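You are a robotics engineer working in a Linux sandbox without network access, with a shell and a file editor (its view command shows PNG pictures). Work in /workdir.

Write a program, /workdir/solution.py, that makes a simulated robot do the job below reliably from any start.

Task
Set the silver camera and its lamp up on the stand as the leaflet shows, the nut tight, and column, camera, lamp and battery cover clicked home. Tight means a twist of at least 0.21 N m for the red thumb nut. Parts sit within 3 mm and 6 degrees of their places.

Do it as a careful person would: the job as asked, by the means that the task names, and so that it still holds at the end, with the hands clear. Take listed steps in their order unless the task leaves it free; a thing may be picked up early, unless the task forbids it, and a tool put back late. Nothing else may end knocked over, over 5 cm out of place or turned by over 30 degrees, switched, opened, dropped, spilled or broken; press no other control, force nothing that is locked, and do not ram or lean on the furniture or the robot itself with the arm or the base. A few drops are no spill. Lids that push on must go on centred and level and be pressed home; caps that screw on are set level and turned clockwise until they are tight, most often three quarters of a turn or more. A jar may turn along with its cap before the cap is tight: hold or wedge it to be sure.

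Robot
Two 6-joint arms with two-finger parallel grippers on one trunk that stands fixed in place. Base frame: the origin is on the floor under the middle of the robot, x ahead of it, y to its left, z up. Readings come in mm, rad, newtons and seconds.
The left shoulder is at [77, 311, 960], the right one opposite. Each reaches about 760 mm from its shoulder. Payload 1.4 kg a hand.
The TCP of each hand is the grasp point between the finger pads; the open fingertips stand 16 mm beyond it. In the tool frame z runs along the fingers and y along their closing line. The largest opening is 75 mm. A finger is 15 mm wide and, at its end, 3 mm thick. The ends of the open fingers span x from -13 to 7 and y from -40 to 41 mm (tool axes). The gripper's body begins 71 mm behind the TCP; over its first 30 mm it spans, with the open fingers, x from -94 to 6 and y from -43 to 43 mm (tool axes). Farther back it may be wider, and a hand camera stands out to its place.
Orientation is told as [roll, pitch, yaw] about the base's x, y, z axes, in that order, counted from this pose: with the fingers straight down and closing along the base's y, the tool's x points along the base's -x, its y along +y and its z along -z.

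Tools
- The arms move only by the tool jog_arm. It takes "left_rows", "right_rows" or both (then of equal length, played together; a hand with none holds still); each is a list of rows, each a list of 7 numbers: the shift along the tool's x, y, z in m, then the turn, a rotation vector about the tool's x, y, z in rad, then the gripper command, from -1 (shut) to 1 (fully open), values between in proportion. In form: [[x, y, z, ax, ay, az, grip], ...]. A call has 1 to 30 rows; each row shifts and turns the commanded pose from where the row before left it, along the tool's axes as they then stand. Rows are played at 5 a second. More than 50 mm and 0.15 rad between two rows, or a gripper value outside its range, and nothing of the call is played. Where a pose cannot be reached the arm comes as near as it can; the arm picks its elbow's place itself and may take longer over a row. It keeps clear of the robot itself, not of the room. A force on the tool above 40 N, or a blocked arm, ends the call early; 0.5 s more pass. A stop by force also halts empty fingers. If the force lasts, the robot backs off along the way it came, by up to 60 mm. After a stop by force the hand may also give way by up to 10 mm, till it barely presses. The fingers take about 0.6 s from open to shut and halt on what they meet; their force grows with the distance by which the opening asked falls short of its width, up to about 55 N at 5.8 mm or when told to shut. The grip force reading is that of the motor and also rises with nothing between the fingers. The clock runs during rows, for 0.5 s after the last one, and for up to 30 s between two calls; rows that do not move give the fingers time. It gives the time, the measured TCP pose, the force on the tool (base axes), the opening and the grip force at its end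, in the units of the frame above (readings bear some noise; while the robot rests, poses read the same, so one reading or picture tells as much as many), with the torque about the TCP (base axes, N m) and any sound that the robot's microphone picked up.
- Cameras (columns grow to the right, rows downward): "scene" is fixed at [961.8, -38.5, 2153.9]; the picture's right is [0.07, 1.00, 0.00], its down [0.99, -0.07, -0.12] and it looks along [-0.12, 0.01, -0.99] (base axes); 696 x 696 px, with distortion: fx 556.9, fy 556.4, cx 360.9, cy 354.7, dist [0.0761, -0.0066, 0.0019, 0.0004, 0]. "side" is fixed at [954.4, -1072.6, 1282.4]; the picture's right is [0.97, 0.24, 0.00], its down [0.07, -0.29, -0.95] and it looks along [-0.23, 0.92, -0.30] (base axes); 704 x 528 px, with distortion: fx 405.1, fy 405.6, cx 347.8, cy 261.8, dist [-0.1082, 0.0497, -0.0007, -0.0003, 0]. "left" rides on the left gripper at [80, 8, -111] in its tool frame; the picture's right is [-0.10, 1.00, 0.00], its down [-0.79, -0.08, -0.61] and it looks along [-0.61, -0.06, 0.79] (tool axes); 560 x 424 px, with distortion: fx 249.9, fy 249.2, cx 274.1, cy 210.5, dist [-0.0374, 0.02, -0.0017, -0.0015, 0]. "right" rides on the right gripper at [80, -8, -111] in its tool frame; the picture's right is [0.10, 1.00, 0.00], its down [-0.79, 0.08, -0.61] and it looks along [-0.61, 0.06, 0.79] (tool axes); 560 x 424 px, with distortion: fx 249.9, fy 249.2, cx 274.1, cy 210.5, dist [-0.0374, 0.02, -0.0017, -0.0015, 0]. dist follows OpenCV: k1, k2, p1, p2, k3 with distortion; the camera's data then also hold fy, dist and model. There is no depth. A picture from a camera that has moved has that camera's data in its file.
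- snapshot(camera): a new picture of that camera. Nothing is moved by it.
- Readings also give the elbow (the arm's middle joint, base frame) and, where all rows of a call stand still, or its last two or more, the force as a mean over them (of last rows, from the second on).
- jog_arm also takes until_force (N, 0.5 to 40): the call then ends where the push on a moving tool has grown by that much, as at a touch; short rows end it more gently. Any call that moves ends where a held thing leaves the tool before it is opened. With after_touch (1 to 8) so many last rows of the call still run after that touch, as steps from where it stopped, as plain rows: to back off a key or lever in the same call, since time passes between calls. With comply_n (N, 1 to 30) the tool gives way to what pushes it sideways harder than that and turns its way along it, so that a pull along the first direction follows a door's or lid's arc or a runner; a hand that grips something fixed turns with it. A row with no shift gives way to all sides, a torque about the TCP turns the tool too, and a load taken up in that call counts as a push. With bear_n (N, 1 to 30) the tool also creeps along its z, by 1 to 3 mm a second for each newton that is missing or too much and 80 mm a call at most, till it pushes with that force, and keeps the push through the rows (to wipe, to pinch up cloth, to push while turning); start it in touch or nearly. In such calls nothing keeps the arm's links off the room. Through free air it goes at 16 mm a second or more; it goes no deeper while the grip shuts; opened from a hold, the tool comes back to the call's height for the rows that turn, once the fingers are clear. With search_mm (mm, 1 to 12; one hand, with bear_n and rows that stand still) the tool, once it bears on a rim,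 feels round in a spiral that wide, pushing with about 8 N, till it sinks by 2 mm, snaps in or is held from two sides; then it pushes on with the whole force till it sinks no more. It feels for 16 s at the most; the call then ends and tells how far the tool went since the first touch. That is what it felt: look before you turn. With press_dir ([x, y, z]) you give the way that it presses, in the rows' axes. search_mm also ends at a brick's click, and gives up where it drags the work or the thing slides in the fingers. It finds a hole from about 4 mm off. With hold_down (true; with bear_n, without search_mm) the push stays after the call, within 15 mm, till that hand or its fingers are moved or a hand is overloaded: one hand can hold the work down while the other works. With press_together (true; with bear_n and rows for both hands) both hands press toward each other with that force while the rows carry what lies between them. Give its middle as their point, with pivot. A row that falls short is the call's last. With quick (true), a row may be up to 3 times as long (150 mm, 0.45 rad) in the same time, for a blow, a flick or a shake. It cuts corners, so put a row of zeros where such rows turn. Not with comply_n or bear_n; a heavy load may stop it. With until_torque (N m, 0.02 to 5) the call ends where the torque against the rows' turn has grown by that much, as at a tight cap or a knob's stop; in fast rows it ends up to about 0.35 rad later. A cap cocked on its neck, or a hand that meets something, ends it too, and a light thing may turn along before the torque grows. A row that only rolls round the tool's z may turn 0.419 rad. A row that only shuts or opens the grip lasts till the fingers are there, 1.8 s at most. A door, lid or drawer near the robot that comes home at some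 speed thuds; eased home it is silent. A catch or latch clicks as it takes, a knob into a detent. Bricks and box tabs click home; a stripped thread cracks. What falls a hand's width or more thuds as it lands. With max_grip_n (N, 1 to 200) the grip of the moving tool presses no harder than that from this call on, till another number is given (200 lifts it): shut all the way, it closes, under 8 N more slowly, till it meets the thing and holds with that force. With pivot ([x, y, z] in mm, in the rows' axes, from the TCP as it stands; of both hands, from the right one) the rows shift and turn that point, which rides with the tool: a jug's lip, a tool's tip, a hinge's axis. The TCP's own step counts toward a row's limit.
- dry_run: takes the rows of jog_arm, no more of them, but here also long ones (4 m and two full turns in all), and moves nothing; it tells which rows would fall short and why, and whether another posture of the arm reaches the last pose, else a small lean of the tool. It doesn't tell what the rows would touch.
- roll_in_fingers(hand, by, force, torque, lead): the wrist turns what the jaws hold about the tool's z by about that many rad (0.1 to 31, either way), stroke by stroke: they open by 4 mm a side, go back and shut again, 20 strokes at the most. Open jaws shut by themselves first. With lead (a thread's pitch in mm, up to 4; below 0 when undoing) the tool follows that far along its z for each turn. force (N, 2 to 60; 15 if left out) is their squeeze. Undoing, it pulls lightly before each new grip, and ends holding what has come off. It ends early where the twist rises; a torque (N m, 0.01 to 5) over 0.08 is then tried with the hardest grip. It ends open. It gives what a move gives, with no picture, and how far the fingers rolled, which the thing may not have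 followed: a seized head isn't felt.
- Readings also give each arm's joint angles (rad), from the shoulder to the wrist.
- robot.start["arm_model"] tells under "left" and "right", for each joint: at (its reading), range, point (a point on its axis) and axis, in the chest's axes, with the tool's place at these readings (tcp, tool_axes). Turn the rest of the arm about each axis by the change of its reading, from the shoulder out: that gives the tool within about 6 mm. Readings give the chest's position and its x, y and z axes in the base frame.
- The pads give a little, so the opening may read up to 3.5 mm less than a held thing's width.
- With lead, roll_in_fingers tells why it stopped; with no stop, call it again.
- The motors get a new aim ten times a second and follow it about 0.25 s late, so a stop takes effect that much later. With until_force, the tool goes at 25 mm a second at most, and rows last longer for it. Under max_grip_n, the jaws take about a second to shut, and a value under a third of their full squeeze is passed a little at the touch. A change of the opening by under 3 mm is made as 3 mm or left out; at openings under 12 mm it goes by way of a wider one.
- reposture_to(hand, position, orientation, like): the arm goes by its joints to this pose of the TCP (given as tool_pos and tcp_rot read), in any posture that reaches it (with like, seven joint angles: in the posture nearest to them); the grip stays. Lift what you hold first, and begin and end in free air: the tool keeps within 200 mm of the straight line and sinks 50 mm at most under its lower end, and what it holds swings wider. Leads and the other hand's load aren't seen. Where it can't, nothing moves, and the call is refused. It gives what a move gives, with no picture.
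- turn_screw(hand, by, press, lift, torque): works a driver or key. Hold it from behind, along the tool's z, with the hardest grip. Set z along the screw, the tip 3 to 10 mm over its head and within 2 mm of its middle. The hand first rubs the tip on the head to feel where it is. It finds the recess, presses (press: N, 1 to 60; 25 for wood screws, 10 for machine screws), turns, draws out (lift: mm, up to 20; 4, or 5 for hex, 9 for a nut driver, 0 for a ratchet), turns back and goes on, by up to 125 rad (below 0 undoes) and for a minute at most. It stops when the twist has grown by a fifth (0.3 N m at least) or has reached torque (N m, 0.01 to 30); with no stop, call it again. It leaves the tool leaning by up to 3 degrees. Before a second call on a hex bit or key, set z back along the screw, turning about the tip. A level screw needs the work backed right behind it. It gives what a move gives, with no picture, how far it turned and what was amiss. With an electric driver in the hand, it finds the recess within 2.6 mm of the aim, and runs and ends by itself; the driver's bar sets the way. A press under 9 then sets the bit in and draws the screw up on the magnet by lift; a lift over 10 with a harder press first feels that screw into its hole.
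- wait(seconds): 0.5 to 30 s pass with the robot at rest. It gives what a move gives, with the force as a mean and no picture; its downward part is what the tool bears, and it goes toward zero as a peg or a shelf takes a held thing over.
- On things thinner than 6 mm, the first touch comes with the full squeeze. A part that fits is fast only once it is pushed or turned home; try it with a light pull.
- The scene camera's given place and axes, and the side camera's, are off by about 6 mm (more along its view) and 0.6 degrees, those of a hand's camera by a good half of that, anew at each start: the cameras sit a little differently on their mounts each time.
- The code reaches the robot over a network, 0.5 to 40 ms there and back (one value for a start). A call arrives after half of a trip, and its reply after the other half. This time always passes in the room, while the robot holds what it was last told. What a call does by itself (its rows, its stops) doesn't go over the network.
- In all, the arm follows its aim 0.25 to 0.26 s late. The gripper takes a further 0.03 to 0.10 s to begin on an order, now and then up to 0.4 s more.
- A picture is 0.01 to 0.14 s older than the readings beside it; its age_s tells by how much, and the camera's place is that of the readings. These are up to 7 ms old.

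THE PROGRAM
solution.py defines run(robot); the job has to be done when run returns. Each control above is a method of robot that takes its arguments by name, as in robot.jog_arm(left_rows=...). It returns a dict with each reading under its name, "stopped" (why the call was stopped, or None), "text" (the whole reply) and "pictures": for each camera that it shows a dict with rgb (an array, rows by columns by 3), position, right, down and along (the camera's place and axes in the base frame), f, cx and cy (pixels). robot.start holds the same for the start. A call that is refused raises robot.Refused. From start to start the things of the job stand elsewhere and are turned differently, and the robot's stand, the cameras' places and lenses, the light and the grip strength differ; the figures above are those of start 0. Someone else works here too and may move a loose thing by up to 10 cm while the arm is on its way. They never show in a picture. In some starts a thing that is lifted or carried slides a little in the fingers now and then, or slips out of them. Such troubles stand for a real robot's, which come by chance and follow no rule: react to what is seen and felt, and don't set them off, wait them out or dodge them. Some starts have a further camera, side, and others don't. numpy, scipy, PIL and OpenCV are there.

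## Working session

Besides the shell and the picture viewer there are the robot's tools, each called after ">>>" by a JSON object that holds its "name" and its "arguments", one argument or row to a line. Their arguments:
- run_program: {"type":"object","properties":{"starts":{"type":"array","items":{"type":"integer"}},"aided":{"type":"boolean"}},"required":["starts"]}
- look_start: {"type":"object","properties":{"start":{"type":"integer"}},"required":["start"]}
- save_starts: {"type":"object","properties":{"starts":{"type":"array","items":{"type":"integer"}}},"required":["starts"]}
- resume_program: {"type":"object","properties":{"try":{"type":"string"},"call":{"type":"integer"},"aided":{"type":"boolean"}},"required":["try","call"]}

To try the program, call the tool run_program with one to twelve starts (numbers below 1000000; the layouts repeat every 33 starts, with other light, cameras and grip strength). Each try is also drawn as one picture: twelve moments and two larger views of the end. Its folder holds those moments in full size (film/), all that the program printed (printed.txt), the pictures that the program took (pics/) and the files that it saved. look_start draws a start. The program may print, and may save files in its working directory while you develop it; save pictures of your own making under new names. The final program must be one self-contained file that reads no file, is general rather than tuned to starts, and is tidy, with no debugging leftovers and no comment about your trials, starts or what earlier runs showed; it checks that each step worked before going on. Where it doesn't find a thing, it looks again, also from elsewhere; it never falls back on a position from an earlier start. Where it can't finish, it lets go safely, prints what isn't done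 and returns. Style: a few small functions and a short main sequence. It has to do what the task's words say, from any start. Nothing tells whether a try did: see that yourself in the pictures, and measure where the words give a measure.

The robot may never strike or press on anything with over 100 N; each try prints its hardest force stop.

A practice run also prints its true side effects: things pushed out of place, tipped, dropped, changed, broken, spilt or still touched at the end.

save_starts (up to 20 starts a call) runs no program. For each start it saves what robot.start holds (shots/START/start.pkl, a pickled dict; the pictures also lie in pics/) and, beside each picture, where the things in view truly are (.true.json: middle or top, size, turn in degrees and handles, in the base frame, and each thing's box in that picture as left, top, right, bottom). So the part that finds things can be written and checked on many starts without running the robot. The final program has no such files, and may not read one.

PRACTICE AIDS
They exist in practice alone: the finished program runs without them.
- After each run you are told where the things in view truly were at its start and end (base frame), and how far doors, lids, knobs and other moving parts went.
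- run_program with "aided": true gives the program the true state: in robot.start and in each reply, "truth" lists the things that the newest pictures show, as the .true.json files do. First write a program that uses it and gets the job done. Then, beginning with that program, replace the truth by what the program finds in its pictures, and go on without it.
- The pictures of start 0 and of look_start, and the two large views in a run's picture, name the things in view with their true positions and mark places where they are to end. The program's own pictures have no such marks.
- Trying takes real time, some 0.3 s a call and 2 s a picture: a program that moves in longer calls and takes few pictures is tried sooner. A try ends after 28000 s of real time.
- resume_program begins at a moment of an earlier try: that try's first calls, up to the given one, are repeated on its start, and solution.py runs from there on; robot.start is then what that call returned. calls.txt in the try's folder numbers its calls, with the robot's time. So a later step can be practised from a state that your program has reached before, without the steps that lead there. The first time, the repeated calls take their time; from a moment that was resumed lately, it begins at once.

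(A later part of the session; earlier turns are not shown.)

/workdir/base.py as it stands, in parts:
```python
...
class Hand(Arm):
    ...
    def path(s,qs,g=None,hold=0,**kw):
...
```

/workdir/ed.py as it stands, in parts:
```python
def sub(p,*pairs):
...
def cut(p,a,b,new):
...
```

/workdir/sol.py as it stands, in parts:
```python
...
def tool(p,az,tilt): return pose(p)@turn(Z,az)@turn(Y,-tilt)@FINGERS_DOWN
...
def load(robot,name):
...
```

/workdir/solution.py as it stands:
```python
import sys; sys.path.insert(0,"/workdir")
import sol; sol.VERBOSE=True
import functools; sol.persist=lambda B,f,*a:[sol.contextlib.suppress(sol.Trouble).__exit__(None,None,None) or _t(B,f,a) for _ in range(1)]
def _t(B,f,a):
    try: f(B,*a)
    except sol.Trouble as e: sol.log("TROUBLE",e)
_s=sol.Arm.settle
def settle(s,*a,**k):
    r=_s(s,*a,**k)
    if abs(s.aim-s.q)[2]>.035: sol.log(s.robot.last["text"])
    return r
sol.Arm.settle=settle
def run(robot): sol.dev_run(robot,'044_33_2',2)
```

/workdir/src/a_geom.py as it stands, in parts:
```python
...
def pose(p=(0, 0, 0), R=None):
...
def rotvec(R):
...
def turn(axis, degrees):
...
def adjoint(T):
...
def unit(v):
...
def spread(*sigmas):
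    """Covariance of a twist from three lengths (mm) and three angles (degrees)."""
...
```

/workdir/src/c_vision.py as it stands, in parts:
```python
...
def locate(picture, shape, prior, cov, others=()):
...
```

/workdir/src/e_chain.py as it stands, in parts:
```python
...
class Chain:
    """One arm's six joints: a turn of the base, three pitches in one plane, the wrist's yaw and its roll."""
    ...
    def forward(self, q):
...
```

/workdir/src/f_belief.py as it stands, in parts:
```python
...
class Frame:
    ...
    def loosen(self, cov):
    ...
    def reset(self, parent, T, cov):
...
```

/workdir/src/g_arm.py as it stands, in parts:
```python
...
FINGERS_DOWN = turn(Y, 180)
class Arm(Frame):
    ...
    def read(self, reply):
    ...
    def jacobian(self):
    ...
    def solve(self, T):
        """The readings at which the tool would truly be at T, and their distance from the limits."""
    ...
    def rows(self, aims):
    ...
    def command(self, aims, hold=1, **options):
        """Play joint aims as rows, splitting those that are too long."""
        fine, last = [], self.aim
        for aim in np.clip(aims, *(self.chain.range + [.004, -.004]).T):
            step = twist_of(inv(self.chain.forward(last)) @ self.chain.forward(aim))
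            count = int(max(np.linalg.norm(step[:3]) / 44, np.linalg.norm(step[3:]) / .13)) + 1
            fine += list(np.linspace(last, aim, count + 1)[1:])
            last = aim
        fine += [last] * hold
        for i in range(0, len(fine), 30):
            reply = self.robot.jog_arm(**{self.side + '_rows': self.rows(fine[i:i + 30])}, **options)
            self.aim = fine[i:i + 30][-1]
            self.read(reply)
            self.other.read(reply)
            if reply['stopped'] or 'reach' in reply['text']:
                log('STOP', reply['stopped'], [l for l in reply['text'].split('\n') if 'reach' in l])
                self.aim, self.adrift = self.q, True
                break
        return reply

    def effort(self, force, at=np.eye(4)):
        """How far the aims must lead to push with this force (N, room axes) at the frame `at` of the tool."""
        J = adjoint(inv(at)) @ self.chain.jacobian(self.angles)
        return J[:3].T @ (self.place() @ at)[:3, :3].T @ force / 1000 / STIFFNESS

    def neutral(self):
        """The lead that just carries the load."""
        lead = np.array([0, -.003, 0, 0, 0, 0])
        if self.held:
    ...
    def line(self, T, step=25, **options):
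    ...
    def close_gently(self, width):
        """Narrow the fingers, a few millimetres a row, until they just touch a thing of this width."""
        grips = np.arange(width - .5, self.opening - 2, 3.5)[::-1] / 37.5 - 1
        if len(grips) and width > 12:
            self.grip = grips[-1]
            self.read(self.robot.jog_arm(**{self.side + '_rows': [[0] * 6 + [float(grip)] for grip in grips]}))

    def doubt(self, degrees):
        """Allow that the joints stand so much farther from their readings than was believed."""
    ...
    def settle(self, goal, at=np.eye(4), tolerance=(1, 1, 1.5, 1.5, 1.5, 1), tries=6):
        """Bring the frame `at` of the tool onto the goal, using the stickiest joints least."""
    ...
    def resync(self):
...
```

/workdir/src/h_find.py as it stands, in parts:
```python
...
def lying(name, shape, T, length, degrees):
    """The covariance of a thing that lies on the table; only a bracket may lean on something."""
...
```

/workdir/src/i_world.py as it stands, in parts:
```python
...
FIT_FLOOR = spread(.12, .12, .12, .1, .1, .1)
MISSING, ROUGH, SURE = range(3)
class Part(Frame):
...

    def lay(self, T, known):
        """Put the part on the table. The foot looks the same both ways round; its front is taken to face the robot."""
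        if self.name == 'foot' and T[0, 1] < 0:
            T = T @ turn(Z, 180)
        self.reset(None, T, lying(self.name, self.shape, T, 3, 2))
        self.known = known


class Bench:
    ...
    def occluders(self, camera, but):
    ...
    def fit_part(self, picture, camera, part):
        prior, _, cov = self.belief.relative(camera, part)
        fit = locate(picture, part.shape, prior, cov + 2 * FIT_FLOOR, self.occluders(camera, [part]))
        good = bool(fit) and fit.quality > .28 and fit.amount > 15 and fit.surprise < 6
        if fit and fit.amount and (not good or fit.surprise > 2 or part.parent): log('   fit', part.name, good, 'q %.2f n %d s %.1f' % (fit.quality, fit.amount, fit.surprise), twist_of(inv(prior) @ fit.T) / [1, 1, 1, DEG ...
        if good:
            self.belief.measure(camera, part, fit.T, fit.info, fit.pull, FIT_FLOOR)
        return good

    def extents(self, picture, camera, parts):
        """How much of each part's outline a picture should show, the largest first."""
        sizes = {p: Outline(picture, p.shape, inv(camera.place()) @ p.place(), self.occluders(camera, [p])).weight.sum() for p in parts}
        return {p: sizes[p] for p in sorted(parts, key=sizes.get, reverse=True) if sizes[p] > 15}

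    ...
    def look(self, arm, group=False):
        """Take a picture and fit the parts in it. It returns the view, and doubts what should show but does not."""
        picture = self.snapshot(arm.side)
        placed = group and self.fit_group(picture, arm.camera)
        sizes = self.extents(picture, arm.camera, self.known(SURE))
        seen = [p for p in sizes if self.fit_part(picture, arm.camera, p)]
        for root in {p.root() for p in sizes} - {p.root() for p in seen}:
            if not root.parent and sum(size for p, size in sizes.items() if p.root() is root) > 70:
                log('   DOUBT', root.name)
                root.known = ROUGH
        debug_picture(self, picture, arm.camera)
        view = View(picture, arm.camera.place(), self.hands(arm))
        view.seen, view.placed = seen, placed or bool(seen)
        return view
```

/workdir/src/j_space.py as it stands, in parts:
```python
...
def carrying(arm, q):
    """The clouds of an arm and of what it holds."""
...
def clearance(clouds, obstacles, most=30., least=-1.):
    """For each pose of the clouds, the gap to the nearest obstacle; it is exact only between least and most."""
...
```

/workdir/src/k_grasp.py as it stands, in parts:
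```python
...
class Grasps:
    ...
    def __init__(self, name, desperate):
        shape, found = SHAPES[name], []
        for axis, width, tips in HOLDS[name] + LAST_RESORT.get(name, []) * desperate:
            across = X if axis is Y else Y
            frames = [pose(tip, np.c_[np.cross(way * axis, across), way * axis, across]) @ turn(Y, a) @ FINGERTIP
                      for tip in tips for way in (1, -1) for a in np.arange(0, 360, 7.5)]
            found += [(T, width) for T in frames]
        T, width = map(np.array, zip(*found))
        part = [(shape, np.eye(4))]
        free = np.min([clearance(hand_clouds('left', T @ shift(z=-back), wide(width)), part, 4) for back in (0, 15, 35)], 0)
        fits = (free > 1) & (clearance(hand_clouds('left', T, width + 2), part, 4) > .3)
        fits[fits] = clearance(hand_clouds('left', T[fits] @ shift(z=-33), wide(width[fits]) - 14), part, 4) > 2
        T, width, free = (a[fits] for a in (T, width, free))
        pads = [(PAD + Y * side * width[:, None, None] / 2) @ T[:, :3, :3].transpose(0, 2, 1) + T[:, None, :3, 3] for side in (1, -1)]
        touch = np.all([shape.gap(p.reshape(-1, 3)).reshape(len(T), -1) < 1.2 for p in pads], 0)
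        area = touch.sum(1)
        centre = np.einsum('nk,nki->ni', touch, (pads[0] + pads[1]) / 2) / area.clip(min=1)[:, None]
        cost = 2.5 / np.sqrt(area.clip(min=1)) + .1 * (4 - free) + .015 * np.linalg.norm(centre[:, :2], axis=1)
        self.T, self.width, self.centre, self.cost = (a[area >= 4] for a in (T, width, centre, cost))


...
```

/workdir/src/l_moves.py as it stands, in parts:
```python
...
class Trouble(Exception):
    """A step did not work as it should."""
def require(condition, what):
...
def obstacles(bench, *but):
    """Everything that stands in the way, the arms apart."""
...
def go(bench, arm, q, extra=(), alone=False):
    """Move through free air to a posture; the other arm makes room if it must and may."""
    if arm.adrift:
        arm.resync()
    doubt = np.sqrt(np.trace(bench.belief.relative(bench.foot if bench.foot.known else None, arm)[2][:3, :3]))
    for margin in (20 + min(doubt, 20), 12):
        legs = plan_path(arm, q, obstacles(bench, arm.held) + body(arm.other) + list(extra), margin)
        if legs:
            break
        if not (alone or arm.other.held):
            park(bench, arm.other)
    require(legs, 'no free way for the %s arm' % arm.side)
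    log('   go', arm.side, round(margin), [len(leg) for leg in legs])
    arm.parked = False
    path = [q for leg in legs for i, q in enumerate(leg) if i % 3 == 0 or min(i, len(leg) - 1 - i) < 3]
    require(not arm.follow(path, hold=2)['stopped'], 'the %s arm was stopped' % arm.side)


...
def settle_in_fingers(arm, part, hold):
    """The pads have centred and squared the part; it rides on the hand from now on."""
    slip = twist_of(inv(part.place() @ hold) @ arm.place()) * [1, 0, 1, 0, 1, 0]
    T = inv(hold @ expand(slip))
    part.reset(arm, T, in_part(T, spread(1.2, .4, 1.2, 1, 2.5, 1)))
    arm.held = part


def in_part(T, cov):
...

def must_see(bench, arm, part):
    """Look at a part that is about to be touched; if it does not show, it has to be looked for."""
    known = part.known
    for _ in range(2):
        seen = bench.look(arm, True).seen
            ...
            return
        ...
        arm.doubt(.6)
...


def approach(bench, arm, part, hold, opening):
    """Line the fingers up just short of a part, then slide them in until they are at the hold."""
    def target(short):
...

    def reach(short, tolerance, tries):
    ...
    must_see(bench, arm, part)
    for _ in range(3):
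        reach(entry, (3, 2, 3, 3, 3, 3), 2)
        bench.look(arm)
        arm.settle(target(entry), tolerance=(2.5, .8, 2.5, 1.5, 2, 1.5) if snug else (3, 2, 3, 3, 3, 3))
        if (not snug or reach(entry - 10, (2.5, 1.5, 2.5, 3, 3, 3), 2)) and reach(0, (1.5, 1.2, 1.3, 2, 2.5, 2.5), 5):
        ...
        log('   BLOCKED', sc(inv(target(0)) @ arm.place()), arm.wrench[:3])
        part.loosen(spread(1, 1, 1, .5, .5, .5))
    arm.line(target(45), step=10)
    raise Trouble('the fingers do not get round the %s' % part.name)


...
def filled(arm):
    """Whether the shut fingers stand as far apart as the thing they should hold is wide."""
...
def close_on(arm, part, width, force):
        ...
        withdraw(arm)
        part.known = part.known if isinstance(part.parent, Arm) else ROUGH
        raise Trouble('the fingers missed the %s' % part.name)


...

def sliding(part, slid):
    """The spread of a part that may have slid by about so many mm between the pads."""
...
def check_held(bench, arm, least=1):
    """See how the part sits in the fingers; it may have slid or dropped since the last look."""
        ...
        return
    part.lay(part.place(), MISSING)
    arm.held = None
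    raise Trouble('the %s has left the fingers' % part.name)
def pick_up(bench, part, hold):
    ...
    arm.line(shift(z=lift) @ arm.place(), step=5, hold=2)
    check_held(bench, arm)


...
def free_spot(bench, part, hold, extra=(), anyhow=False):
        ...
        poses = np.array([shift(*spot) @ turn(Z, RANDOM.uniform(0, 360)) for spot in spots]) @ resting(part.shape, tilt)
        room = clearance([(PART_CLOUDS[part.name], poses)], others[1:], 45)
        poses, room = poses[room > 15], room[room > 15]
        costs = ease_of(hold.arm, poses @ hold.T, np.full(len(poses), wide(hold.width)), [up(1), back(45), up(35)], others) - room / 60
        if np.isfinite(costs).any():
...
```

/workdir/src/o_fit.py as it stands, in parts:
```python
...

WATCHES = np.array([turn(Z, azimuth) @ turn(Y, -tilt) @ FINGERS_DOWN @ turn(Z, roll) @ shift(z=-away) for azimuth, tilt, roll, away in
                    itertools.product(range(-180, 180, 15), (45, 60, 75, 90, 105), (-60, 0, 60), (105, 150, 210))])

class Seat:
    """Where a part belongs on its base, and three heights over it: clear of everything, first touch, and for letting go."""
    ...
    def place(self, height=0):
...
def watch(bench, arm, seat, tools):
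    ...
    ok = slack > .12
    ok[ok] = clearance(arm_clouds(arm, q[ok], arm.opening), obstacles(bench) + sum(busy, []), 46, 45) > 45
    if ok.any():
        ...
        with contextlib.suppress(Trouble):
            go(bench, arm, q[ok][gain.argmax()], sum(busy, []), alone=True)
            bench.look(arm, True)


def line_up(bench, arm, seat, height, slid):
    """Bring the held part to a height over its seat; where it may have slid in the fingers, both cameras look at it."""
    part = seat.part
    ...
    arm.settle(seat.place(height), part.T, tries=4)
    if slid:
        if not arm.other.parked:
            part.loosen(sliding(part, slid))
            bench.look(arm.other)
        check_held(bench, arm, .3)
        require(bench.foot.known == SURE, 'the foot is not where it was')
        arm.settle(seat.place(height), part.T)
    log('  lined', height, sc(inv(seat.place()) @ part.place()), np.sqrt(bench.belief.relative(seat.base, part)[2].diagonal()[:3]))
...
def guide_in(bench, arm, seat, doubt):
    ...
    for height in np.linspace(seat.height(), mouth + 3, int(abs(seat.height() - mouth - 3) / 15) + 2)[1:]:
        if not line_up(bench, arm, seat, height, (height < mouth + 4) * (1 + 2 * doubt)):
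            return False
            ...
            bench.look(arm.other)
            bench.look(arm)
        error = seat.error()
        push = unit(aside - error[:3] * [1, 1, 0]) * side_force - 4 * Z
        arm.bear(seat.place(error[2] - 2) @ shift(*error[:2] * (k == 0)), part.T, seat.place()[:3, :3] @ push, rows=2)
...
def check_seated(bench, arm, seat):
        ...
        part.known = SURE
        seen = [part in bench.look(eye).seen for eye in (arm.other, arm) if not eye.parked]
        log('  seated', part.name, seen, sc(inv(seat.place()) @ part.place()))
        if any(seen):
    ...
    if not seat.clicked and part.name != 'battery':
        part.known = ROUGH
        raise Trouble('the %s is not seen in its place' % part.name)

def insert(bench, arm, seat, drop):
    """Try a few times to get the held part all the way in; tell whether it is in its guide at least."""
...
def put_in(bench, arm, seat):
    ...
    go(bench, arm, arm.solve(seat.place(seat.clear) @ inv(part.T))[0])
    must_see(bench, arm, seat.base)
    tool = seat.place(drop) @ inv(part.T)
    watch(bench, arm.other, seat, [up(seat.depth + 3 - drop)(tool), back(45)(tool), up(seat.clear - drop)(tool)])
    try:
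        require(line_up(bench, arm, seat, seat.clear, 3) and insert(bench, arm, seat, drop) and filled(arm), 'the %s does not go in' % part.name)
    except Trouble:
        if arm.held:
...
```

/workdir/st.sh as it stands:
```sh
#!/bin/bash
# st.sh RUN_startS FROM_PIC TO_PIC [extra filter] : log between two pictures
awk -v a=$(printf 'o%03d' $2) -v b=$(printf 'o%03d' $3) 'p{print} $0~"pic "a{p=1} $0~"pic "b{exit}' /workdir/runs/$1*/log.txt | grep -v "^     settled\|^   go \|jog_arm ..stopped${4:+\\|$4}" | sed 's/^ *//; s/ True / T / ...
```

```bash
cd /workdir; cat > t.py <<'E'
from sol import *
import glob
for s in (33,57,51):
  for k in range(0,9):
    try: B,seats,_=load(None,'044_%d_%d'%(s,k))
    except Exception: continue
    out=[]
    for a in B.arms:
        J=a.chain.jacobian(a.q); R=a.chain.forward(a.q)[:3,:3]
        seen=-(J[:3].T@R.T@a.wrench[:3]/1000+J[3:].T@R.T@a.wrench[3:])/STIFFNESS
        d=seen-(a.aim-a.q); out.append(str((d*1000).round().astype(int)))
    print(s,k,*out)
E
python t.py; grep "stroke\|air" runs/044_start45/log.txt | tail -4 | cut -c1-170; ./st.sh 044_start45 62 66 "fit [^nfb]\|fit fi\|fit bat"
```

```text
33 0 [ -3 -24   0 -93  20 -37] [ -1  16   2  36   6 -11]
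33 1 [ 12   1 -28  35   0   2] [ -4  34  16  69  30 -14]
33 2 [  6  21  -9   8 -11  -2] [-11  27  -1  21 127  15]
57 0 [ 3  4  6 -4  6 -7] [-12  41  -6 131   4 -19]
57 1 [  0   1 -24 -31  35 -19] [  0  34  22 109 -22  -9]
57 2 [ -5  25 -32  17 -26 -31] [  8  23  49 -14   5   5]
57 3 [ -9  17 -24  24 -18 -37] [  1  24  58 -25 -11  -8]
57 4 [  6   9   4 -27 -26 -13] [ 10  48  11 112  -1   2]
57 5 [-10  15 -22  32 -19 -38] [  15  -41   48 -170   31    2]
57 6 [  4   6 -18  52  -8 -26] [18 33 26 18  0 -1]
57 7 [ -4  18   1 -82  43 -61] [ 11 -40  65 -78  57  18]
57 8 [-13   8 -26  39 -46 -33] [ -14  -32  -11 -161   28  -24]
51 0 [ 7 15 -3 28 46  8] [  2 -17   5 -53 -11  -3]
51 1 [-11 -26   7 -46  29 -15] [-17  47   3 134  19 -34]
51 2 [  -9  -21  -14 -131   18  -17] [ -9  31 -20 -15 109 -14]
51 3 [  7  42  19 115   4  22] [-4 -3  3 54 14 16]
51 4 [-17  14  33  18  26 -36] [-4 -4 10 35 -9  4]
  stroke 15 [0.002 -0.001 -0.001 -0.002 -0.001 0.000] 27.0 [5.6 0.9 -1.0]
  stroke 16 [0.003 -0.001 0.006 0.002 0.005 0.001] 29.9 [4.0 0.3 0.7]
  stroke 17 [0.001 0.004 0.002 -0.001 -0.004 0.004] 30.4 [2.9 1.0 2.3]
  stroke 18 [0.014 0.016 0.008 0.017 0.011 0.024 -0.011 0.001 -0.004 -0.003 0.000 -0.002] 39.2 [4.8 2.6 -0.2]
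gripped nut 29.2 31.7 [-0.2 0 -0.6]
stroke 17 [0 0 0 0 0 0] 30.4 [2.9 1.0 2.3]
fit bracket T q 0.67 n 368 s 1.8 [-1.4 0.3 -1.3 -0.2 0.2 0.8]
fit foot T q 0.68 n 249 s 2.0 [-0.1 -0.5 0.1 -0.1 0 -0.6]
fit nut T q 0.53 n 46 s 0.7 [0 0 -0.1 0 0 0]
pic o063 call 447
gripped nut 27.0 29.4 [-5.8 4.6 0.4]
STOP stopped in row 2 (left hand): the held thing left the tool; the commanded pose is now the measured one []
stroke 18 [0 0 0 0 0 0 0 0 0 0 0 0] 39.2 [4.8 2.6 -0.2]
fit bracket F q 0.23 n 438 s 0.9 [-0.4 0.3 -0.1 -0.1 0.1 -0.7]
fit foot F q 0.15 n 234 s 1.5 [1.3 -1.7 -0.7 -0.2 0 0.5]
fit nut F q 0.26 n 62 s 0.6 [0.1 0.1 0.2 0 0 0]
pic o064 call 468
gripped nut 0 38.9 [-0.4 7.1 0]
TROUBLE the fingers missed the nut call 475
group bracket q 0.35 n 788 s 1.7 [0.3 3.0 7.7 -0.2 0.2 -0.3]
judge nut 0 best 0 0/0.00 [516.6 85.1 891.1]
group bracket q 0.24 n 823 s 1.3 [0.9 1.0 -0.2 0.1 -0.2 -0.1]
fit bracket F q 0.10 n 291 s 0.5 [0.3 0.1 0 0 0 -0.1]
fit foot F q 0.05 n 197 s 0.7 [0.6 0.4 -0.2 0 -0.1 0]
DOUBT foot
pic o065 call 482
group bracket q 0.25 n 832 s 0.8 [1.8 -0.7 -0.4 0.1 0.2 -0.2]
pic o066 call 483
```

```bash
cd /workdir; cat > t.py <<'E'
from sol import *
B,seats,_=load(None,'044_33_2'); a=B.left
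for q,p,r in (([0.548,0.738,1.101,0.623,1.993,0.379],[568.9,51.3,941.7],[0.089,-0.777,-0.054]),):
    T=pose(p,Rotation.from_euler('xyz',r).as_matrix())@FINGERS_DOWN
    print(a.chain.forward(np.array(q))[:3,3]-p, rotvec(inv(T)@a.chain.forward(np.array(q)))/DEG, a.chain.solve(T)[0]-q)
st=pickle.load(open('shots/33/start.pkl','rb')); a=Chain(st,'left')
print(a.tool[:3,3],st['left_tool_pos'],a.rest,st['left_joint angles'],st['left_wrist_force'],st['left_wrist_torque'])
E
python t.py; grep -c . runs/044_start33/log.txt; sed -n '1,/STEP 2/p' runs/044_start33/log.txt | grep "jog_arm\|   go \|press\|STEP" | cut -c1-100 | tr '\n' ';'
```

```text
[ 0.5    0.412 -0.005] [-0.003 -0.056  0.012] [ 0.001  0.    -0.001  0.002  0.     0.001]
[ 265.6  465.5 1016.3] [265.3, 465.4, 1016.3] [-0.585  0.11   1.565  1.464  1.576 -0.57 ] [-0.585, 0.11, 0.0, 1.564, 1.464, 1.576, -0.569] [-0.5, 0.0, -0.7] [0.01, 0.01, -0.01]
798
   go left 40 [25];   go right 40 [23];   go left 40 [50];   go left 30 [30];   go left 30 [43];   go right 40 [62];   go right 28 [42];   go right 26 [41];   go left 29 [67];   go left 23 [66];   go right 28 [42];   go right 23 [41];   go left 27 [53];   go left 22 [28];   go left 22 [45];   go left 21 [48, 6];==== STEP -1 call 30 19:24:49 MB 456;==== STEP 0 call 30 19:24:57 MB 517;   go left 21 [61];   go right 24 [54, 6];  [43] jog_arm ['stopped in row 5 (right hand): the held thing left the tool; the commanded pose is ;   go right 21 [12, 46];   go left 23 [45];  [85] jog_arm ['heard: snap'];  press 18 [0.4 0.1 1.2] [-1.3 0.1 1.5 0.7 0.7 -0.2];==== STEP 1 call 90 19:26:01 MB 517;   go right 21 [29, 49];   go left 21 [53];   go left 21 [25];   go right 23 [64];   go left 22 [55];   go right 21 [83, 7];==== STEP 2 call 202 19:27:40 MB 517;
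```

```bash
cd /workdir; ./st.sh 044_start45 66 91 "fit \|group\|pic o" | head -20; rm -f v/a.png; python m.py 044_start45 63 64 70 90
```

```text
TROUBLE the nut is not where it was call 483
found foot 0.48 [535.2 33.9 760]
judge nut 1 best 0 -16/0.10 [516.6 85.1 891.1]
judge foot 2 best 0 523/0.65 461/0.61 [534.2 35.4 760]
DOUBT holder
judge holder 4 best 1 636/0.64 566/0.60 -92/0.19 [526.0 -155.0 759.6]
TROUBLE the nut is not where it was call 549
```

View /workdir/v/a.png

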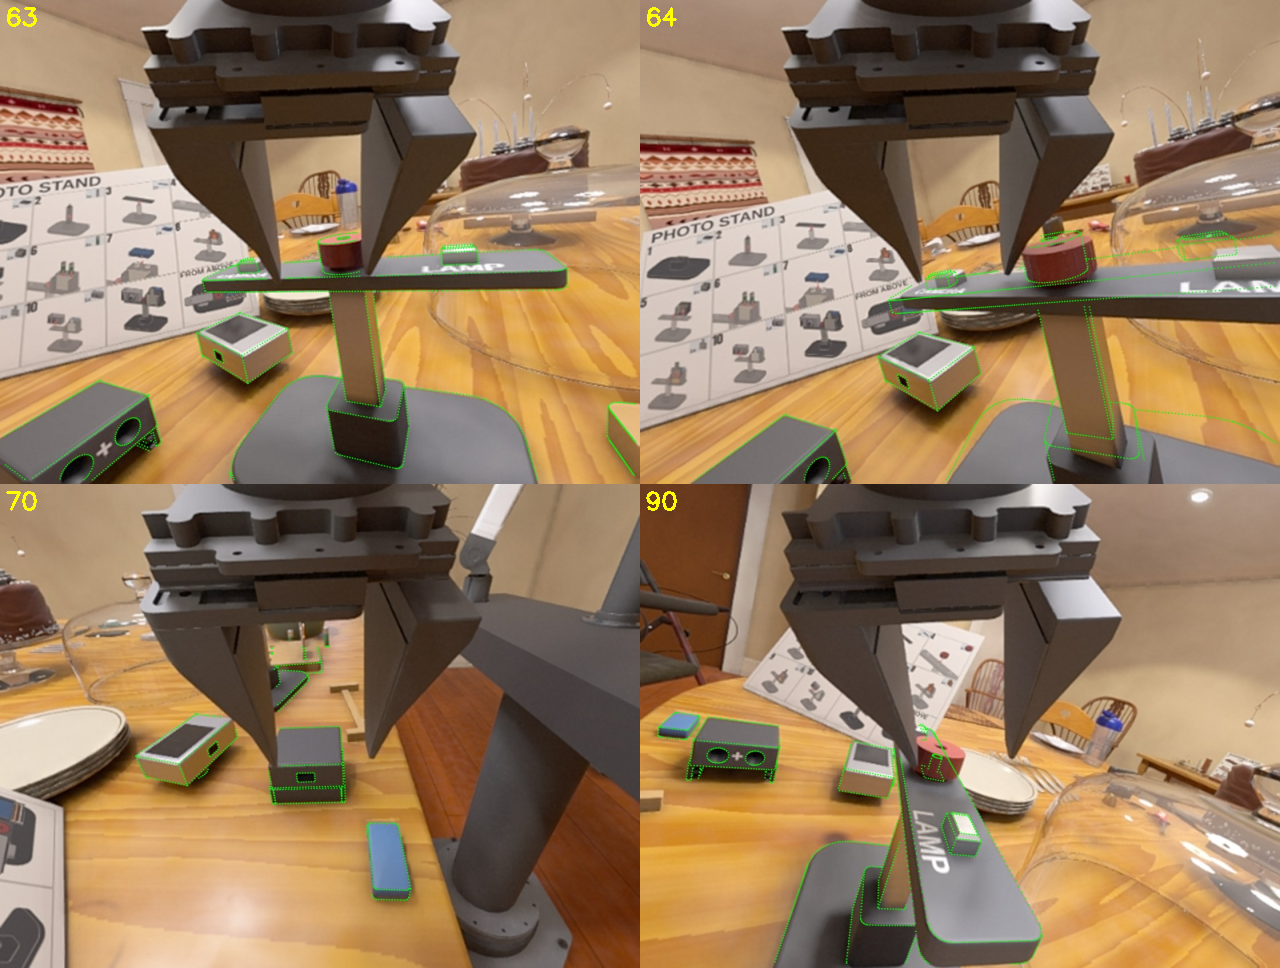

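```bash
cd /workdir; sed -n '/STEP 3/,/pic o064/p' runs/044_start45/log.txt | grep "jog_arm\|settled\|stroke" | cut -c1-118 | tail -16; grep -c "jog_arm ..stopped" runs/044*/log.txt; grep -h "jog_arm ..stopped" runs/044*/log.txt | sed 's/.*hand): //' | sort | uniq -c
```

```text
     settled 3 [-0.3 -1.9 -3.4 -0.8 -0.5 0.3]
  stroke 12 [-0.001 0.001 0.003 0.001 0.001 0.001] 26.8 [0.6 0.3 2.8]
     settled 3 [-0.8 -0.6 -1.2 -1.1 -0.3 0.6]
  stroke 13 [0.001 -0.003 0.003 -0.001 -0.002 -0.003] 28.1 [2.2 0.8 -0.5]
     settled 3 [0.5 -0.9 -2.5 -1.2 0.7 0.3]
  stroke 14 [0.003 0.003 -0.004 0.001 0.007 -0.001] 28.9 [-1.0 0.5 1.9]
     settled 3 [-4.0 0.1 -0.3 -1.5 -0.2 -0.3]
  stroke 15 [0.002 -0.001 -0.001 -0.002 -0.001 0.000] 27.0 [5.6 0.9 -1.0]
     settled 3 [-3.0 0.7 -1.5 -1.6 1.2 -1.7]
  stroke 16 [0.003 -0.001 0.006 0.002 0.005 0.001] 29.9 [4.0 0.3 0.7]
     settled 3 [0.7 0.3 -4.4 -2.1 -0.2 0.7]
  [436] jog_arm ['stopped in row 3 (left hand): the held thing left the tool; the commanded pose is now the measured o
  stroke 17 [0.001 0.004 0.002 -0.001 -0.004 0.004] 30.4 [2.9 1.0 2.3]
     settled 3 [-11.3 -13.4 9.9 0.4 -2.5 -4.5]
  [459] jog_arm ['stopped in row 2 (left hand): the held thing left the tool; the commanded pose is now the measured o
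  stroke 18 [0.014 0.016 0.008 0.017 0.011 0.024 -0.011 0.001 -0.004 -0.003 0.000 -0.002] 39.2 [4.8 2.6 -0.2]
runs/044_start33/log.txt:1
runs/044_start45/log.txt:2
runs/044_start48/log.txt:3
runs/044_start51/log.txt:1
runs/044_start53/log.txt:1
runs/044_start57/log.txt:2
      1 the arm was blocked; the commanded pose is now the measured one']
      9 the held thing left the tool; the commanded pose is now the measured one']
```

```bash
cd /workdir; ./st.sh 044_start51 23 26 | head -14; ./st.sh 044_start51 143 148 "fit [^l]\|group" | head -14;  ./st.sh 044_start53 83 87 "fit [^l]\|group" | head; grep "ROUTE lamp" runs/044_start5[13]/log.txt | cut -c1-150 | head -4; rm -f v/a.png; python m.py 044_start51 24 145 146; mv v/a.png v/b.png; python m.py 044_start53 84 85 86; python -c "
import cv2,numpy as np
cv2.imwrite('v/a.png',cv2.resize(np.vstack([cv2.imread('v/b.png'),cv2.imread('v/a.png')]),None,fx=.8,fy=.8,interpolation=cv2.INTER_AREA))"
```

```text
fit bracket T q 0.59 n 396 s 0.3 [0 0 0 0 0 0]
pic o024 call 120
fit bracket T q 0.59 n 396 s 0.2 [0 0 0 0 0 0]
pic o025 call 121
TROUBLE the foot is not where it was call 121
fit bracket T q 0.60 n 396 s 0.1 [0 0 0 0 0 0]
pic o026 call 122
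gripped nut 28.9 26.9 [-0.5 0.9 -0.4]
stroke 23 [0] 26.8 [2.5 0.5 0]
CHECKPOINT 044_51_4 call 891
==== STEP 4 call 891 19:39:29 MB 571
ROUTE lamp 1.57 left 70 [0 -4.0 35.0] [0.1 -1.0 0] right 69.5 [0 6.0 58.0] [0 0.7 -0.7]
pic o144 call 895
pic o145 call 899
BLOCKED [4.3 1.0 -18.0 -0.1 0 -0.4] [-2.3 0 -0.2]
pic o146 call 907
at grip 30 [0.3 0 0.4 0 -0.4 -0.1] [1.6 -2.4 -0.1]
gripped lamp 69.7 56.0 [1.9 -1.3 0.2]
fit lamp T q 0.65 n 275 s 0.4 [0.1 0.2 0.2 0.1 0.1 0.4]
pic o147 call 919
STOP stopped in row 13 (left hand): the held thing left the tool; the commanded pose is now the measured one []
gripped nut 29.2 26.5 [-3.2 -0.1 -0.2]
stroke 22 [0 0 0 0] 25.9 [1.0 -0.6 -3.0]
CHECKPOINT 044_53_4 call 592
==== STEP 4 call 592 19:33:41 MB 528
ROUTE lamp 0.42 right 69.5 [0 6.0 58.0] [0 0.7 -0.7]
pic o084 call 596
pic o085 call 600
BLOCKED [-12.4 1.8 -4.5 -1.3 -4.3 1.5] [2.7 3.5 8.1]
fit lamp T q 0.29 n 518 s 4.9 [5.4 4.2 3.7 0.1 -0.1 0.1]
pic o086 call 616
runs/044_start51/log.txt:ROUTE lamp 1.57 left 70.0 [0.0 -4.0 35.0] [0.1 -1.0 0.0] right 69.5 [0.0 6.0 58.0] [0.0 0.7 -0.7]
runs/044_start51/log.txt:ROUTE lamp 2.46 right 29.0 [0.0 0.4 50.0] [0.3 0.0 -1.0] left 69.5 [0.0 1.0 20.0] [0.0 -0.5 0.9] right 69.5 [0.0 6.0 58.0] [0
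runs/044_start51/log.txt:ROUTE lamp 2.46 right 29.0 [0.0 0.4 50.0] [0.4 0.0 -0.9] left 69.5 [0.0 1.0 20.0] [0.0 0.1 1.0] right 69.5 [0.0 6.0 58.0] [0.
runs/044_start51/log.txt:ROUTE lamp 2.45 right 29.0 [0.0 0.4 50.0] [0.3 0.0 -1.0] left 69.5 [0.0 1.0 20.0] [0.0 0.1 1.0] right 69.5 [0.0 6.0 58.0] [0.
```

View /workdir/v/a.png

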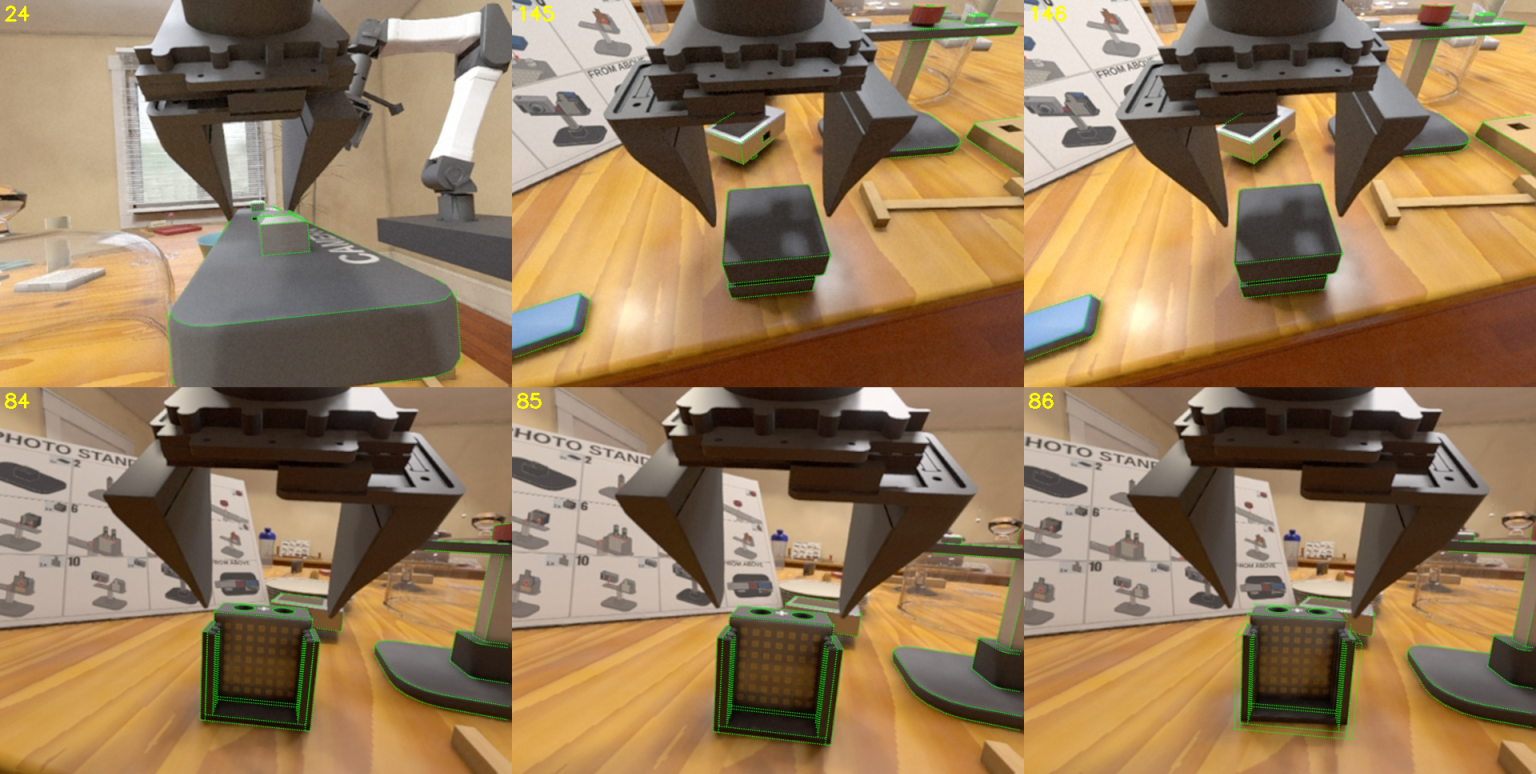

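```bash
cd /workdir; cat > /tmp/e.py <<'E'
import sys; sys.path.insert(0,'/workdir')
from ed import *
cut('g_arm.py',"        for i in range(0, len(fine), 30):","    def effort(",'''        for i in range(0, len(fine), 30):
            reply = self.play(self.rows(fine[i:i + 30]), fine[i:i + 30][-1], **options)
            if reply['stopped'] or 'reach' in reply['text']:
                break
        return reply

    def play(self, rows, aim, **options):
        """Play rows that end at the aim. A stop sets the aims of both arms to where the arms are."""
        reply = self.robot.jog_arm(**{self.side + '_rows': rows}, **options)
        self.aim = aim
        for arm in (self, self.other):
            arm.read(reply)
            if reply['stopped'] or arm is self and 'reach' in reply['text']:
                if arm is self: log('STOP', reply['stopped'], [l for l in reply['text'].split('\\n') if 'reach' in l])
                arm.aim, arm.adrift = arm.q, True
        return reply

''')
sub('g_arm.py',"self.read(self.robot.jog_arm(**{self.side + '_rows': [[0] * 6 + [float(grip)] for grip in grips]}))","self.play([[0] * 6 + [float(grip)] for grip in grips], self.aim)")
cut('i_world.py',"        fit = locate(picture, part.shape, prior, cov + 2 * FIT_FLOOR","        good = ",'''        others = self.occluders(camera, [part])
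        fit = locate(picture, part.shape, prior, cov + 2 * FIT_FLOOR, others)
        for slid in (4, 10) if fit and isinstance(part.parent, Arm) else ():
            wider = fit.quality < .55 and locate(picture, part.shape, prior, cov + part.sliding(slid), others)
            if wider and wider.amount > 25 and wider.quality > max(fit.quality + .12, .33):
                log('   SLID', part.name, slid, '%.2f -> %.2f' % (fit.quality, wider.quality), sc(inv(prior) @ wider.T))
                part.loosen(part.sliding(slid))
                fit = wider
''')
sub('i_world.py','''    def lay(self, T, known):''','''    def sliding(self, slid):
        """The spread of a held part that may have slid by about so many mm between the pads."""
        return adjoint(inv(self.T)) @ spread(slid, .1 + slid / 20, slid, .3 + slid / 5, 2.5 * slid, .3 + slid / 5) @ adjoint(inv(self.T)).T

    def jostle(self, length):
        """Allow that the part, with what it stands on, has been pushed by about so many mm."""
        root = self.root()
        root.loosen(root.sliding(length / 3) if root.parent else lying(root.name, root.shape, root.T, length, length * .8))

    def lay(self, T, known):''',
'''        for root in {p.root() for p in sizes} - {p.root() for p in seen}:
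            if not root.parent and sum(size for p, size in sizes.items() if p.root() is root) > 70:
''','''        for root in {p.root() for p in sizes if not p.root().parent}:
            expected, found = (sum(sizes[p] for p in some if p.root() is root) for some in (sizes, seen))
            if expected > 70 and found < .3 * expected:
''',
"fit.quality > .28 and fit.amount > 15","fit.quality > .28 + .02 * max(20 - fit.amount, 0) and fit.amount > 10",
"if sizes[p] > 15}","if sizes[p] > 10}")
cut('l_moves.py',"    part.reset(arm, T, in_part(","def approach(",'''    part.reset(arm, T, np.zeros((6, 6)))
    part.loosen(part.sliding(1.2) + spread(.3, .3, .3, .8, .8, .8))
    arm.held = part


def must_see(bench, part, *arms):
    """Look at a part that is about to be touched; if it should show but does not, it has to be looked for."""
    root = part.root()
    subject = root if root is bench.foot else part
    for _ in range(2):
        seen = doubted = False
        for arm in arms:
            view = bench.look(arm, True)
            seen |= root.known == SURE and any(p is part or p.root() is subject for p in view.seen)
            doubted |= root.known != SURE
            root.known = SURE
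        if seen:
            return
        for arm in arms:
            arm.doubt(.6)
    if doubted or not root.parent and subject is not bench.foot:
        (root if doubted else subject).known = ROUGH
    raise Trouble('the %s is not seen where it was' % part.name)


''')
cut('l_moves.py',"def sliding(","    part.lay(part.place(), MISSING)",'''def check_held(bench, arm):
    """See how the part sits in the fingers; it may have slid or dropped since the last look."""
    part = arm.held
    part.loosen(part.sliding(1))
    if filled(arm) and (part in bench.look(arm).seen or arm.opening > 1.5 or part in bench.look(arm).seen):
        return
''')
sub('l_moves.py',"    must_see(bench, arm, part)\n    for _ in range(3):","    for _ in range(3):",
"""        reach(entry, (3, 2, 3, 3, 3, 3), 2)
        bench.look(arm)
""","""        must_see(bench, part, arm)
        reach(entry, (3, 2, 3, 3, 3, 3), 2)
        bench.look(arm)
""",
"""        part.loosen(spread(1, 1, 1, .5, .5, .5))
    arm.line(target(45), step=10)
""","""        arm.line(target(45), step=10)
        part.jostle(5)
""",
"        part.known = part.known if isinstance(part.parent, Arm) else ROUGH\n","        part.jostle(5)\n",
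"others[1:], 45)","others[1:], 70)","others) - room / 60","others) - room / 30")
sub('k_grasp.py',"+ .1 * (4 - free) +","+ .1 * (4 - free) + .9 * (width > 65) +")
cut('o_fit.py',"WATCHES = ","class Seat:",'''WATCHES = np.array([turn(Z, azimuth) @ turn(Y, -tilt) @ FINGERS_DOWN @ turn(Z, roll) @ pose([-80, 0, 111] - away * unit([-low, aside, 1]))
                    for azimuth, tilt, roll, low, aside, away in RANDOM.uniform([-150, 15, -70, .2, -.6, 150], [150, 90, 70, .45, .6, 330], (6000, 6))])


''')
sub('o_fit.py',"sum(busy, []), 46, 45) > 45","sum(busy, []), 39, 38) > 38",
"""            go(bench, arm, q[ok][gain.argmax()], sum(busy, []), alone=True)
            bench.look(arm, True)
""","""            go(bench, arm, q[ok][gain.argmax()], sum(busy, []), alone=True)
""",
"""def line_up(bench, arm, seat, height, slid):
    \"\"\"Bring the held part to a height over its seat; where it may have slid in the fingers, both cameras look at it.\"\"\"""",
"""def eyes_on(arm):
    \"\"\"The working hand and, if it is watching, the other.\"\"\"
    return [eye for eye in (arm.other, arm) if not eye.parked]


def line_up(bench, arm, seat, height, look):
    \"\"\"Bring the held part to a height over its seat, and tell whether it got there.\"\"\"""",
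"""    if slid:
        if not arm.other.parked:
            part.loosen(sliding(part, slid))
            bench.look(arm.other)
        check_held(bench, arm, .3)
        require(bench.foot.known == SURE, 'the foot is not where it was')
""","""    if look:
        part.loosen(part.sliding(.5))
        must_see(bench, seat.base, *eyes_on(arm))
""",
"(height < mouth + 4) * (1 + 2 * doubt))","height < mouth + 4)",
"for eye in (arm.other, arm) if not eye.parked]\n        log","for eye in eyes_on(arm)]\n        log",
"""        part.known = ROUGH
        raise Trouble('the %s is not seen in its""","""        part.lay(part.place(), MISSING)
        raise Trouble('the %s is not seen in its""",
"""            bench.look(arm.other)
            bench.look(arm)
        error""","""            must_see(bench, seat.base, *eyes_on(arm))
        error""",
"    must_see(bench, arm, seat.base)\n    tool","    check_held(bench, arm)\n    tool",
"""        require(line_up(bench, arm, seat, seat.clear, 3) and insert(bench, arm, seat, drop) and filled(arm), 'the %s does not go in' % part.name)
""","""        must_see(bench, seat.base, *eyes_on(arm))
        require(line_up(bench, arm, seat, seat.clear, False) and insert(bench, arm, seat, drop) and filled(arm), 'the %s does not go in' % part.name)
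""",
"""        bench.look(arm)
        arm.settle(nut.place() @ holds[0], tolerance=(1.5, 1, 1.5, 2.5, 2.5, 2.5), tries=3)
""","""        must_see(bench, nut, arm)
        arm.settle(nut.place() @ holds[0], tolerance=(1.5, 1, 1.5, 2.5, 2.5, 2.5), tries=3)
        require(abs(inv(nut.place() @ holds[0]) @ arm.place())[:3, 3].max() < 6, 'the fingers do not get round the nut')
""")
sub('l_moves.py',"""    if arm.adrift:
        arm.resync()
""","""    if arm.adrift and clearance(carrying(arm, arm.q[None]), obstacles(bench, arm.held))[0] > 5:
        arm.resync()
""")
E
python /tmp/e.py; grep -n "in_part\|must_see" src/*.py; ./st.sh 044_start51 147 165 "fit [^l]\|group\|pic o" | head -30;  grep -A3 "STEP 7" runs/044_start57/log.txt | grep ROUTE;  awk '/STEP 7/{p=1} p' runs/044_start57/log.txt | grep "lined\|lower\|feel\|press\|TROU\|watch" | head -24 | cut -c1-110
```

```text
src/l_moves.py:54:def must_see(bench, part, *arms):
src/l_moves.py:93:        must_see(bench, part, arm)
src/o_fit.py:77:        must_see(bench, seat.base, *eyes_on(arm))
src/o_fit.py:99:            must_see(bench, seat.base, *eyes_on(arm))
src/o_fit.py:169:        must_see(bench, seat.base, *eyes_on(arm))
src/o_fit.py:263:        must_see(bench, nut, arm)
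STOP stopped in row 13 (left hand): the held thing left the tool; the commanded pose is now the measured one []
TROUBLE the left arm was stopped call 920
TROUBLE the lamp has left the fingers call 920
found lamp 0.32 [400.9 31.1 774.9]
judge lamp 3 best 5 142/0.39 42/0.28 -45/0.19 [427.6 19.6 760.1]
ROUTE lamp 2.46 right 29.0 [0 0.4 50] [0.3 0 -1.0] left 69.5 [0 1.0 20] [0 -0.5 0.9] right 69.5 [0 6.0 58.0] [0 0.7 -0.7
fit lamp F q 0.27 n 308 s 0.4 [0 0 0.1 0 0 0]
DOUBT lamp
fit lamp F q 0.25 n 308 s 0.5 [0.1 -0.1 0.6 -0.1 0 -0.1]
DOUBT lamp
TROUBLE the lamp is not where it was call 935
found lamp 0.31 [400.9 31.0 774.9]
judge lamp 3 best 5 143/0.40 45/0.28 -75/0.15 [427.7 19.4 760.1]
ROUTE lamp 2.46 right 29.0 [0 0.4 50] [0.4 0 -0.9] left 69.5 [0 1.0 20] [0 0.1 1.0] right 69.5 [0 6.0 58.0] [0 0.7 -0.7]
fit lamp F q 0.26 n 311 s 0.4 [0.2 0 0.1 0 0 0]
DOUBT lamp
fit lamp F q 0.27 n 310 s 0.4 [0.3 0 -0.2 -0.1 -0.1 0.1]
DOUBT lamp
TROUBLE the lamp is not where it was call 949
found lamp 0.35 [406.0 32.1 774.9]
judge lamp 3 best 6 94/0.34 2/0.25 2/0.25 [428.0 20.5 760.2]
ROUTE lamp 2.45 right 29.0 [0 0.4 50] [0.3 0 -1.0] left 69.5 [0 1.0 20] [0 0.1 1.0] right 69.5 [0 6.0 58.0] [0 0.7 -0.7]
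fit lamp F q 0.26 n 305 s 0.4 [-0.1 0 -0.2 0 0 0]
DOUBT lamp
fit lamp F q 0.27 n 319 s 0.5 [-0.3 0.1 0.1 0.1 0.1 0]
DOUBT lamp
BLOCKED [-11.2 -3.0 -10.1 3.1 -5.7 -1.0] [3.7 1.9 7.8]
BLOCKED [-9.8 -3.4 -10.5 1.6 -7.0 -0.6] [2.8 2.0 7.8]
ROUTE cover 1.52 right 26.0 [0.0 -0.0 9.3] [0.7 -0.0 -0.7]
  watch 65 seen 0.75 across 0.80 [-235.6 139.1 -46.7]
  lined 28 [-0.3 -2.0 26.7 -0.5 0.0 -0.3] [2.4 0.9 0.9]
  lined 18.856203491817325 [0.8 -1.7 16.8 -1.5 0.8 -0.3] [2.4 0.9 0.9]
  lined 11.0 [2.1 1.8 12.2 -1.5 -0.7 -0.5] [2.5 0.9 1.1]
  lower [5.6 2.5 12.2 -1.0 -0.6 0.2] [-4.8 -1.8 2.0]
  lined 11.0 [2.0 1.0 10.8 -1.9 -0.9 -0.8] [2.2 0.9 0.9]
  lower [5.2 2.3 11.3 -1.6 0.1 -0.1] [-6.2 -1.8 2.3]
  lined 11.0 [-0.5 1.2 9.2 -1.8 0.7 -0.3] [1.9 0.8 0.8]
  lower [3.3 2.6 9.1 -1.4 -0.4 -0.1] [-6.1 -0.2 0.8]
  lower [3.3 2.5 8.8 -1.3 -0.4 0.0] [-5.2 -1.6 2.3]
  lined 11.0 [-0.7 -4.7 8.9 -3.2 -0.7 -0.7] [1.5 0.8 0.7]
TROUBLE the cover does not go in call 1142
  watch 70 seen 0.88 across 0.83 [-237.9 141.3 23.4]
  lined 28 [0.6 -0.4 28.6 -0.7 0.6 -0.2] [1.8 0.7 0.7]
  lined 19.788612869020426 [-0.2 6.9 7.6 0.8 0.3 -0.1] [1.9 0.8 0.9]
  lined 11.0 [-1.0 0.6 12.5 -1.2 0.8 -0.6] [1.1 0.8 0.8]
  lower [4.8 4.7 7.0 -0.9 0.6 0.1] [-5.0 -1.0 1.3]
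  lower [5.0 4.4 6.9 -0.9 0.3 0.3] [-4.7 -0.9 2.3]
  lower [5.1 4.4 6.7 -0.9 0.2 0.3] [-0.3 -0.9 4.7]
  lined 11.0 [-0.8 6.3 14.9 -1.4 1.5 -0.5] [1.1 0.9 0.8]
  lined 11.0 [-0.4 3.1 5.1 -0.9 0.6 -0.9] [1.1 0.9 0.8]
TROUBLE the cover does not go in call 1226
  watch 68 seen 0.96 across 0.80 [-235.8 139.1 -46.7]
  lined 28 [-0.5 0.2 28.0 -0.4 -0.2 0.0] [0.7 0.6 0.6]
```

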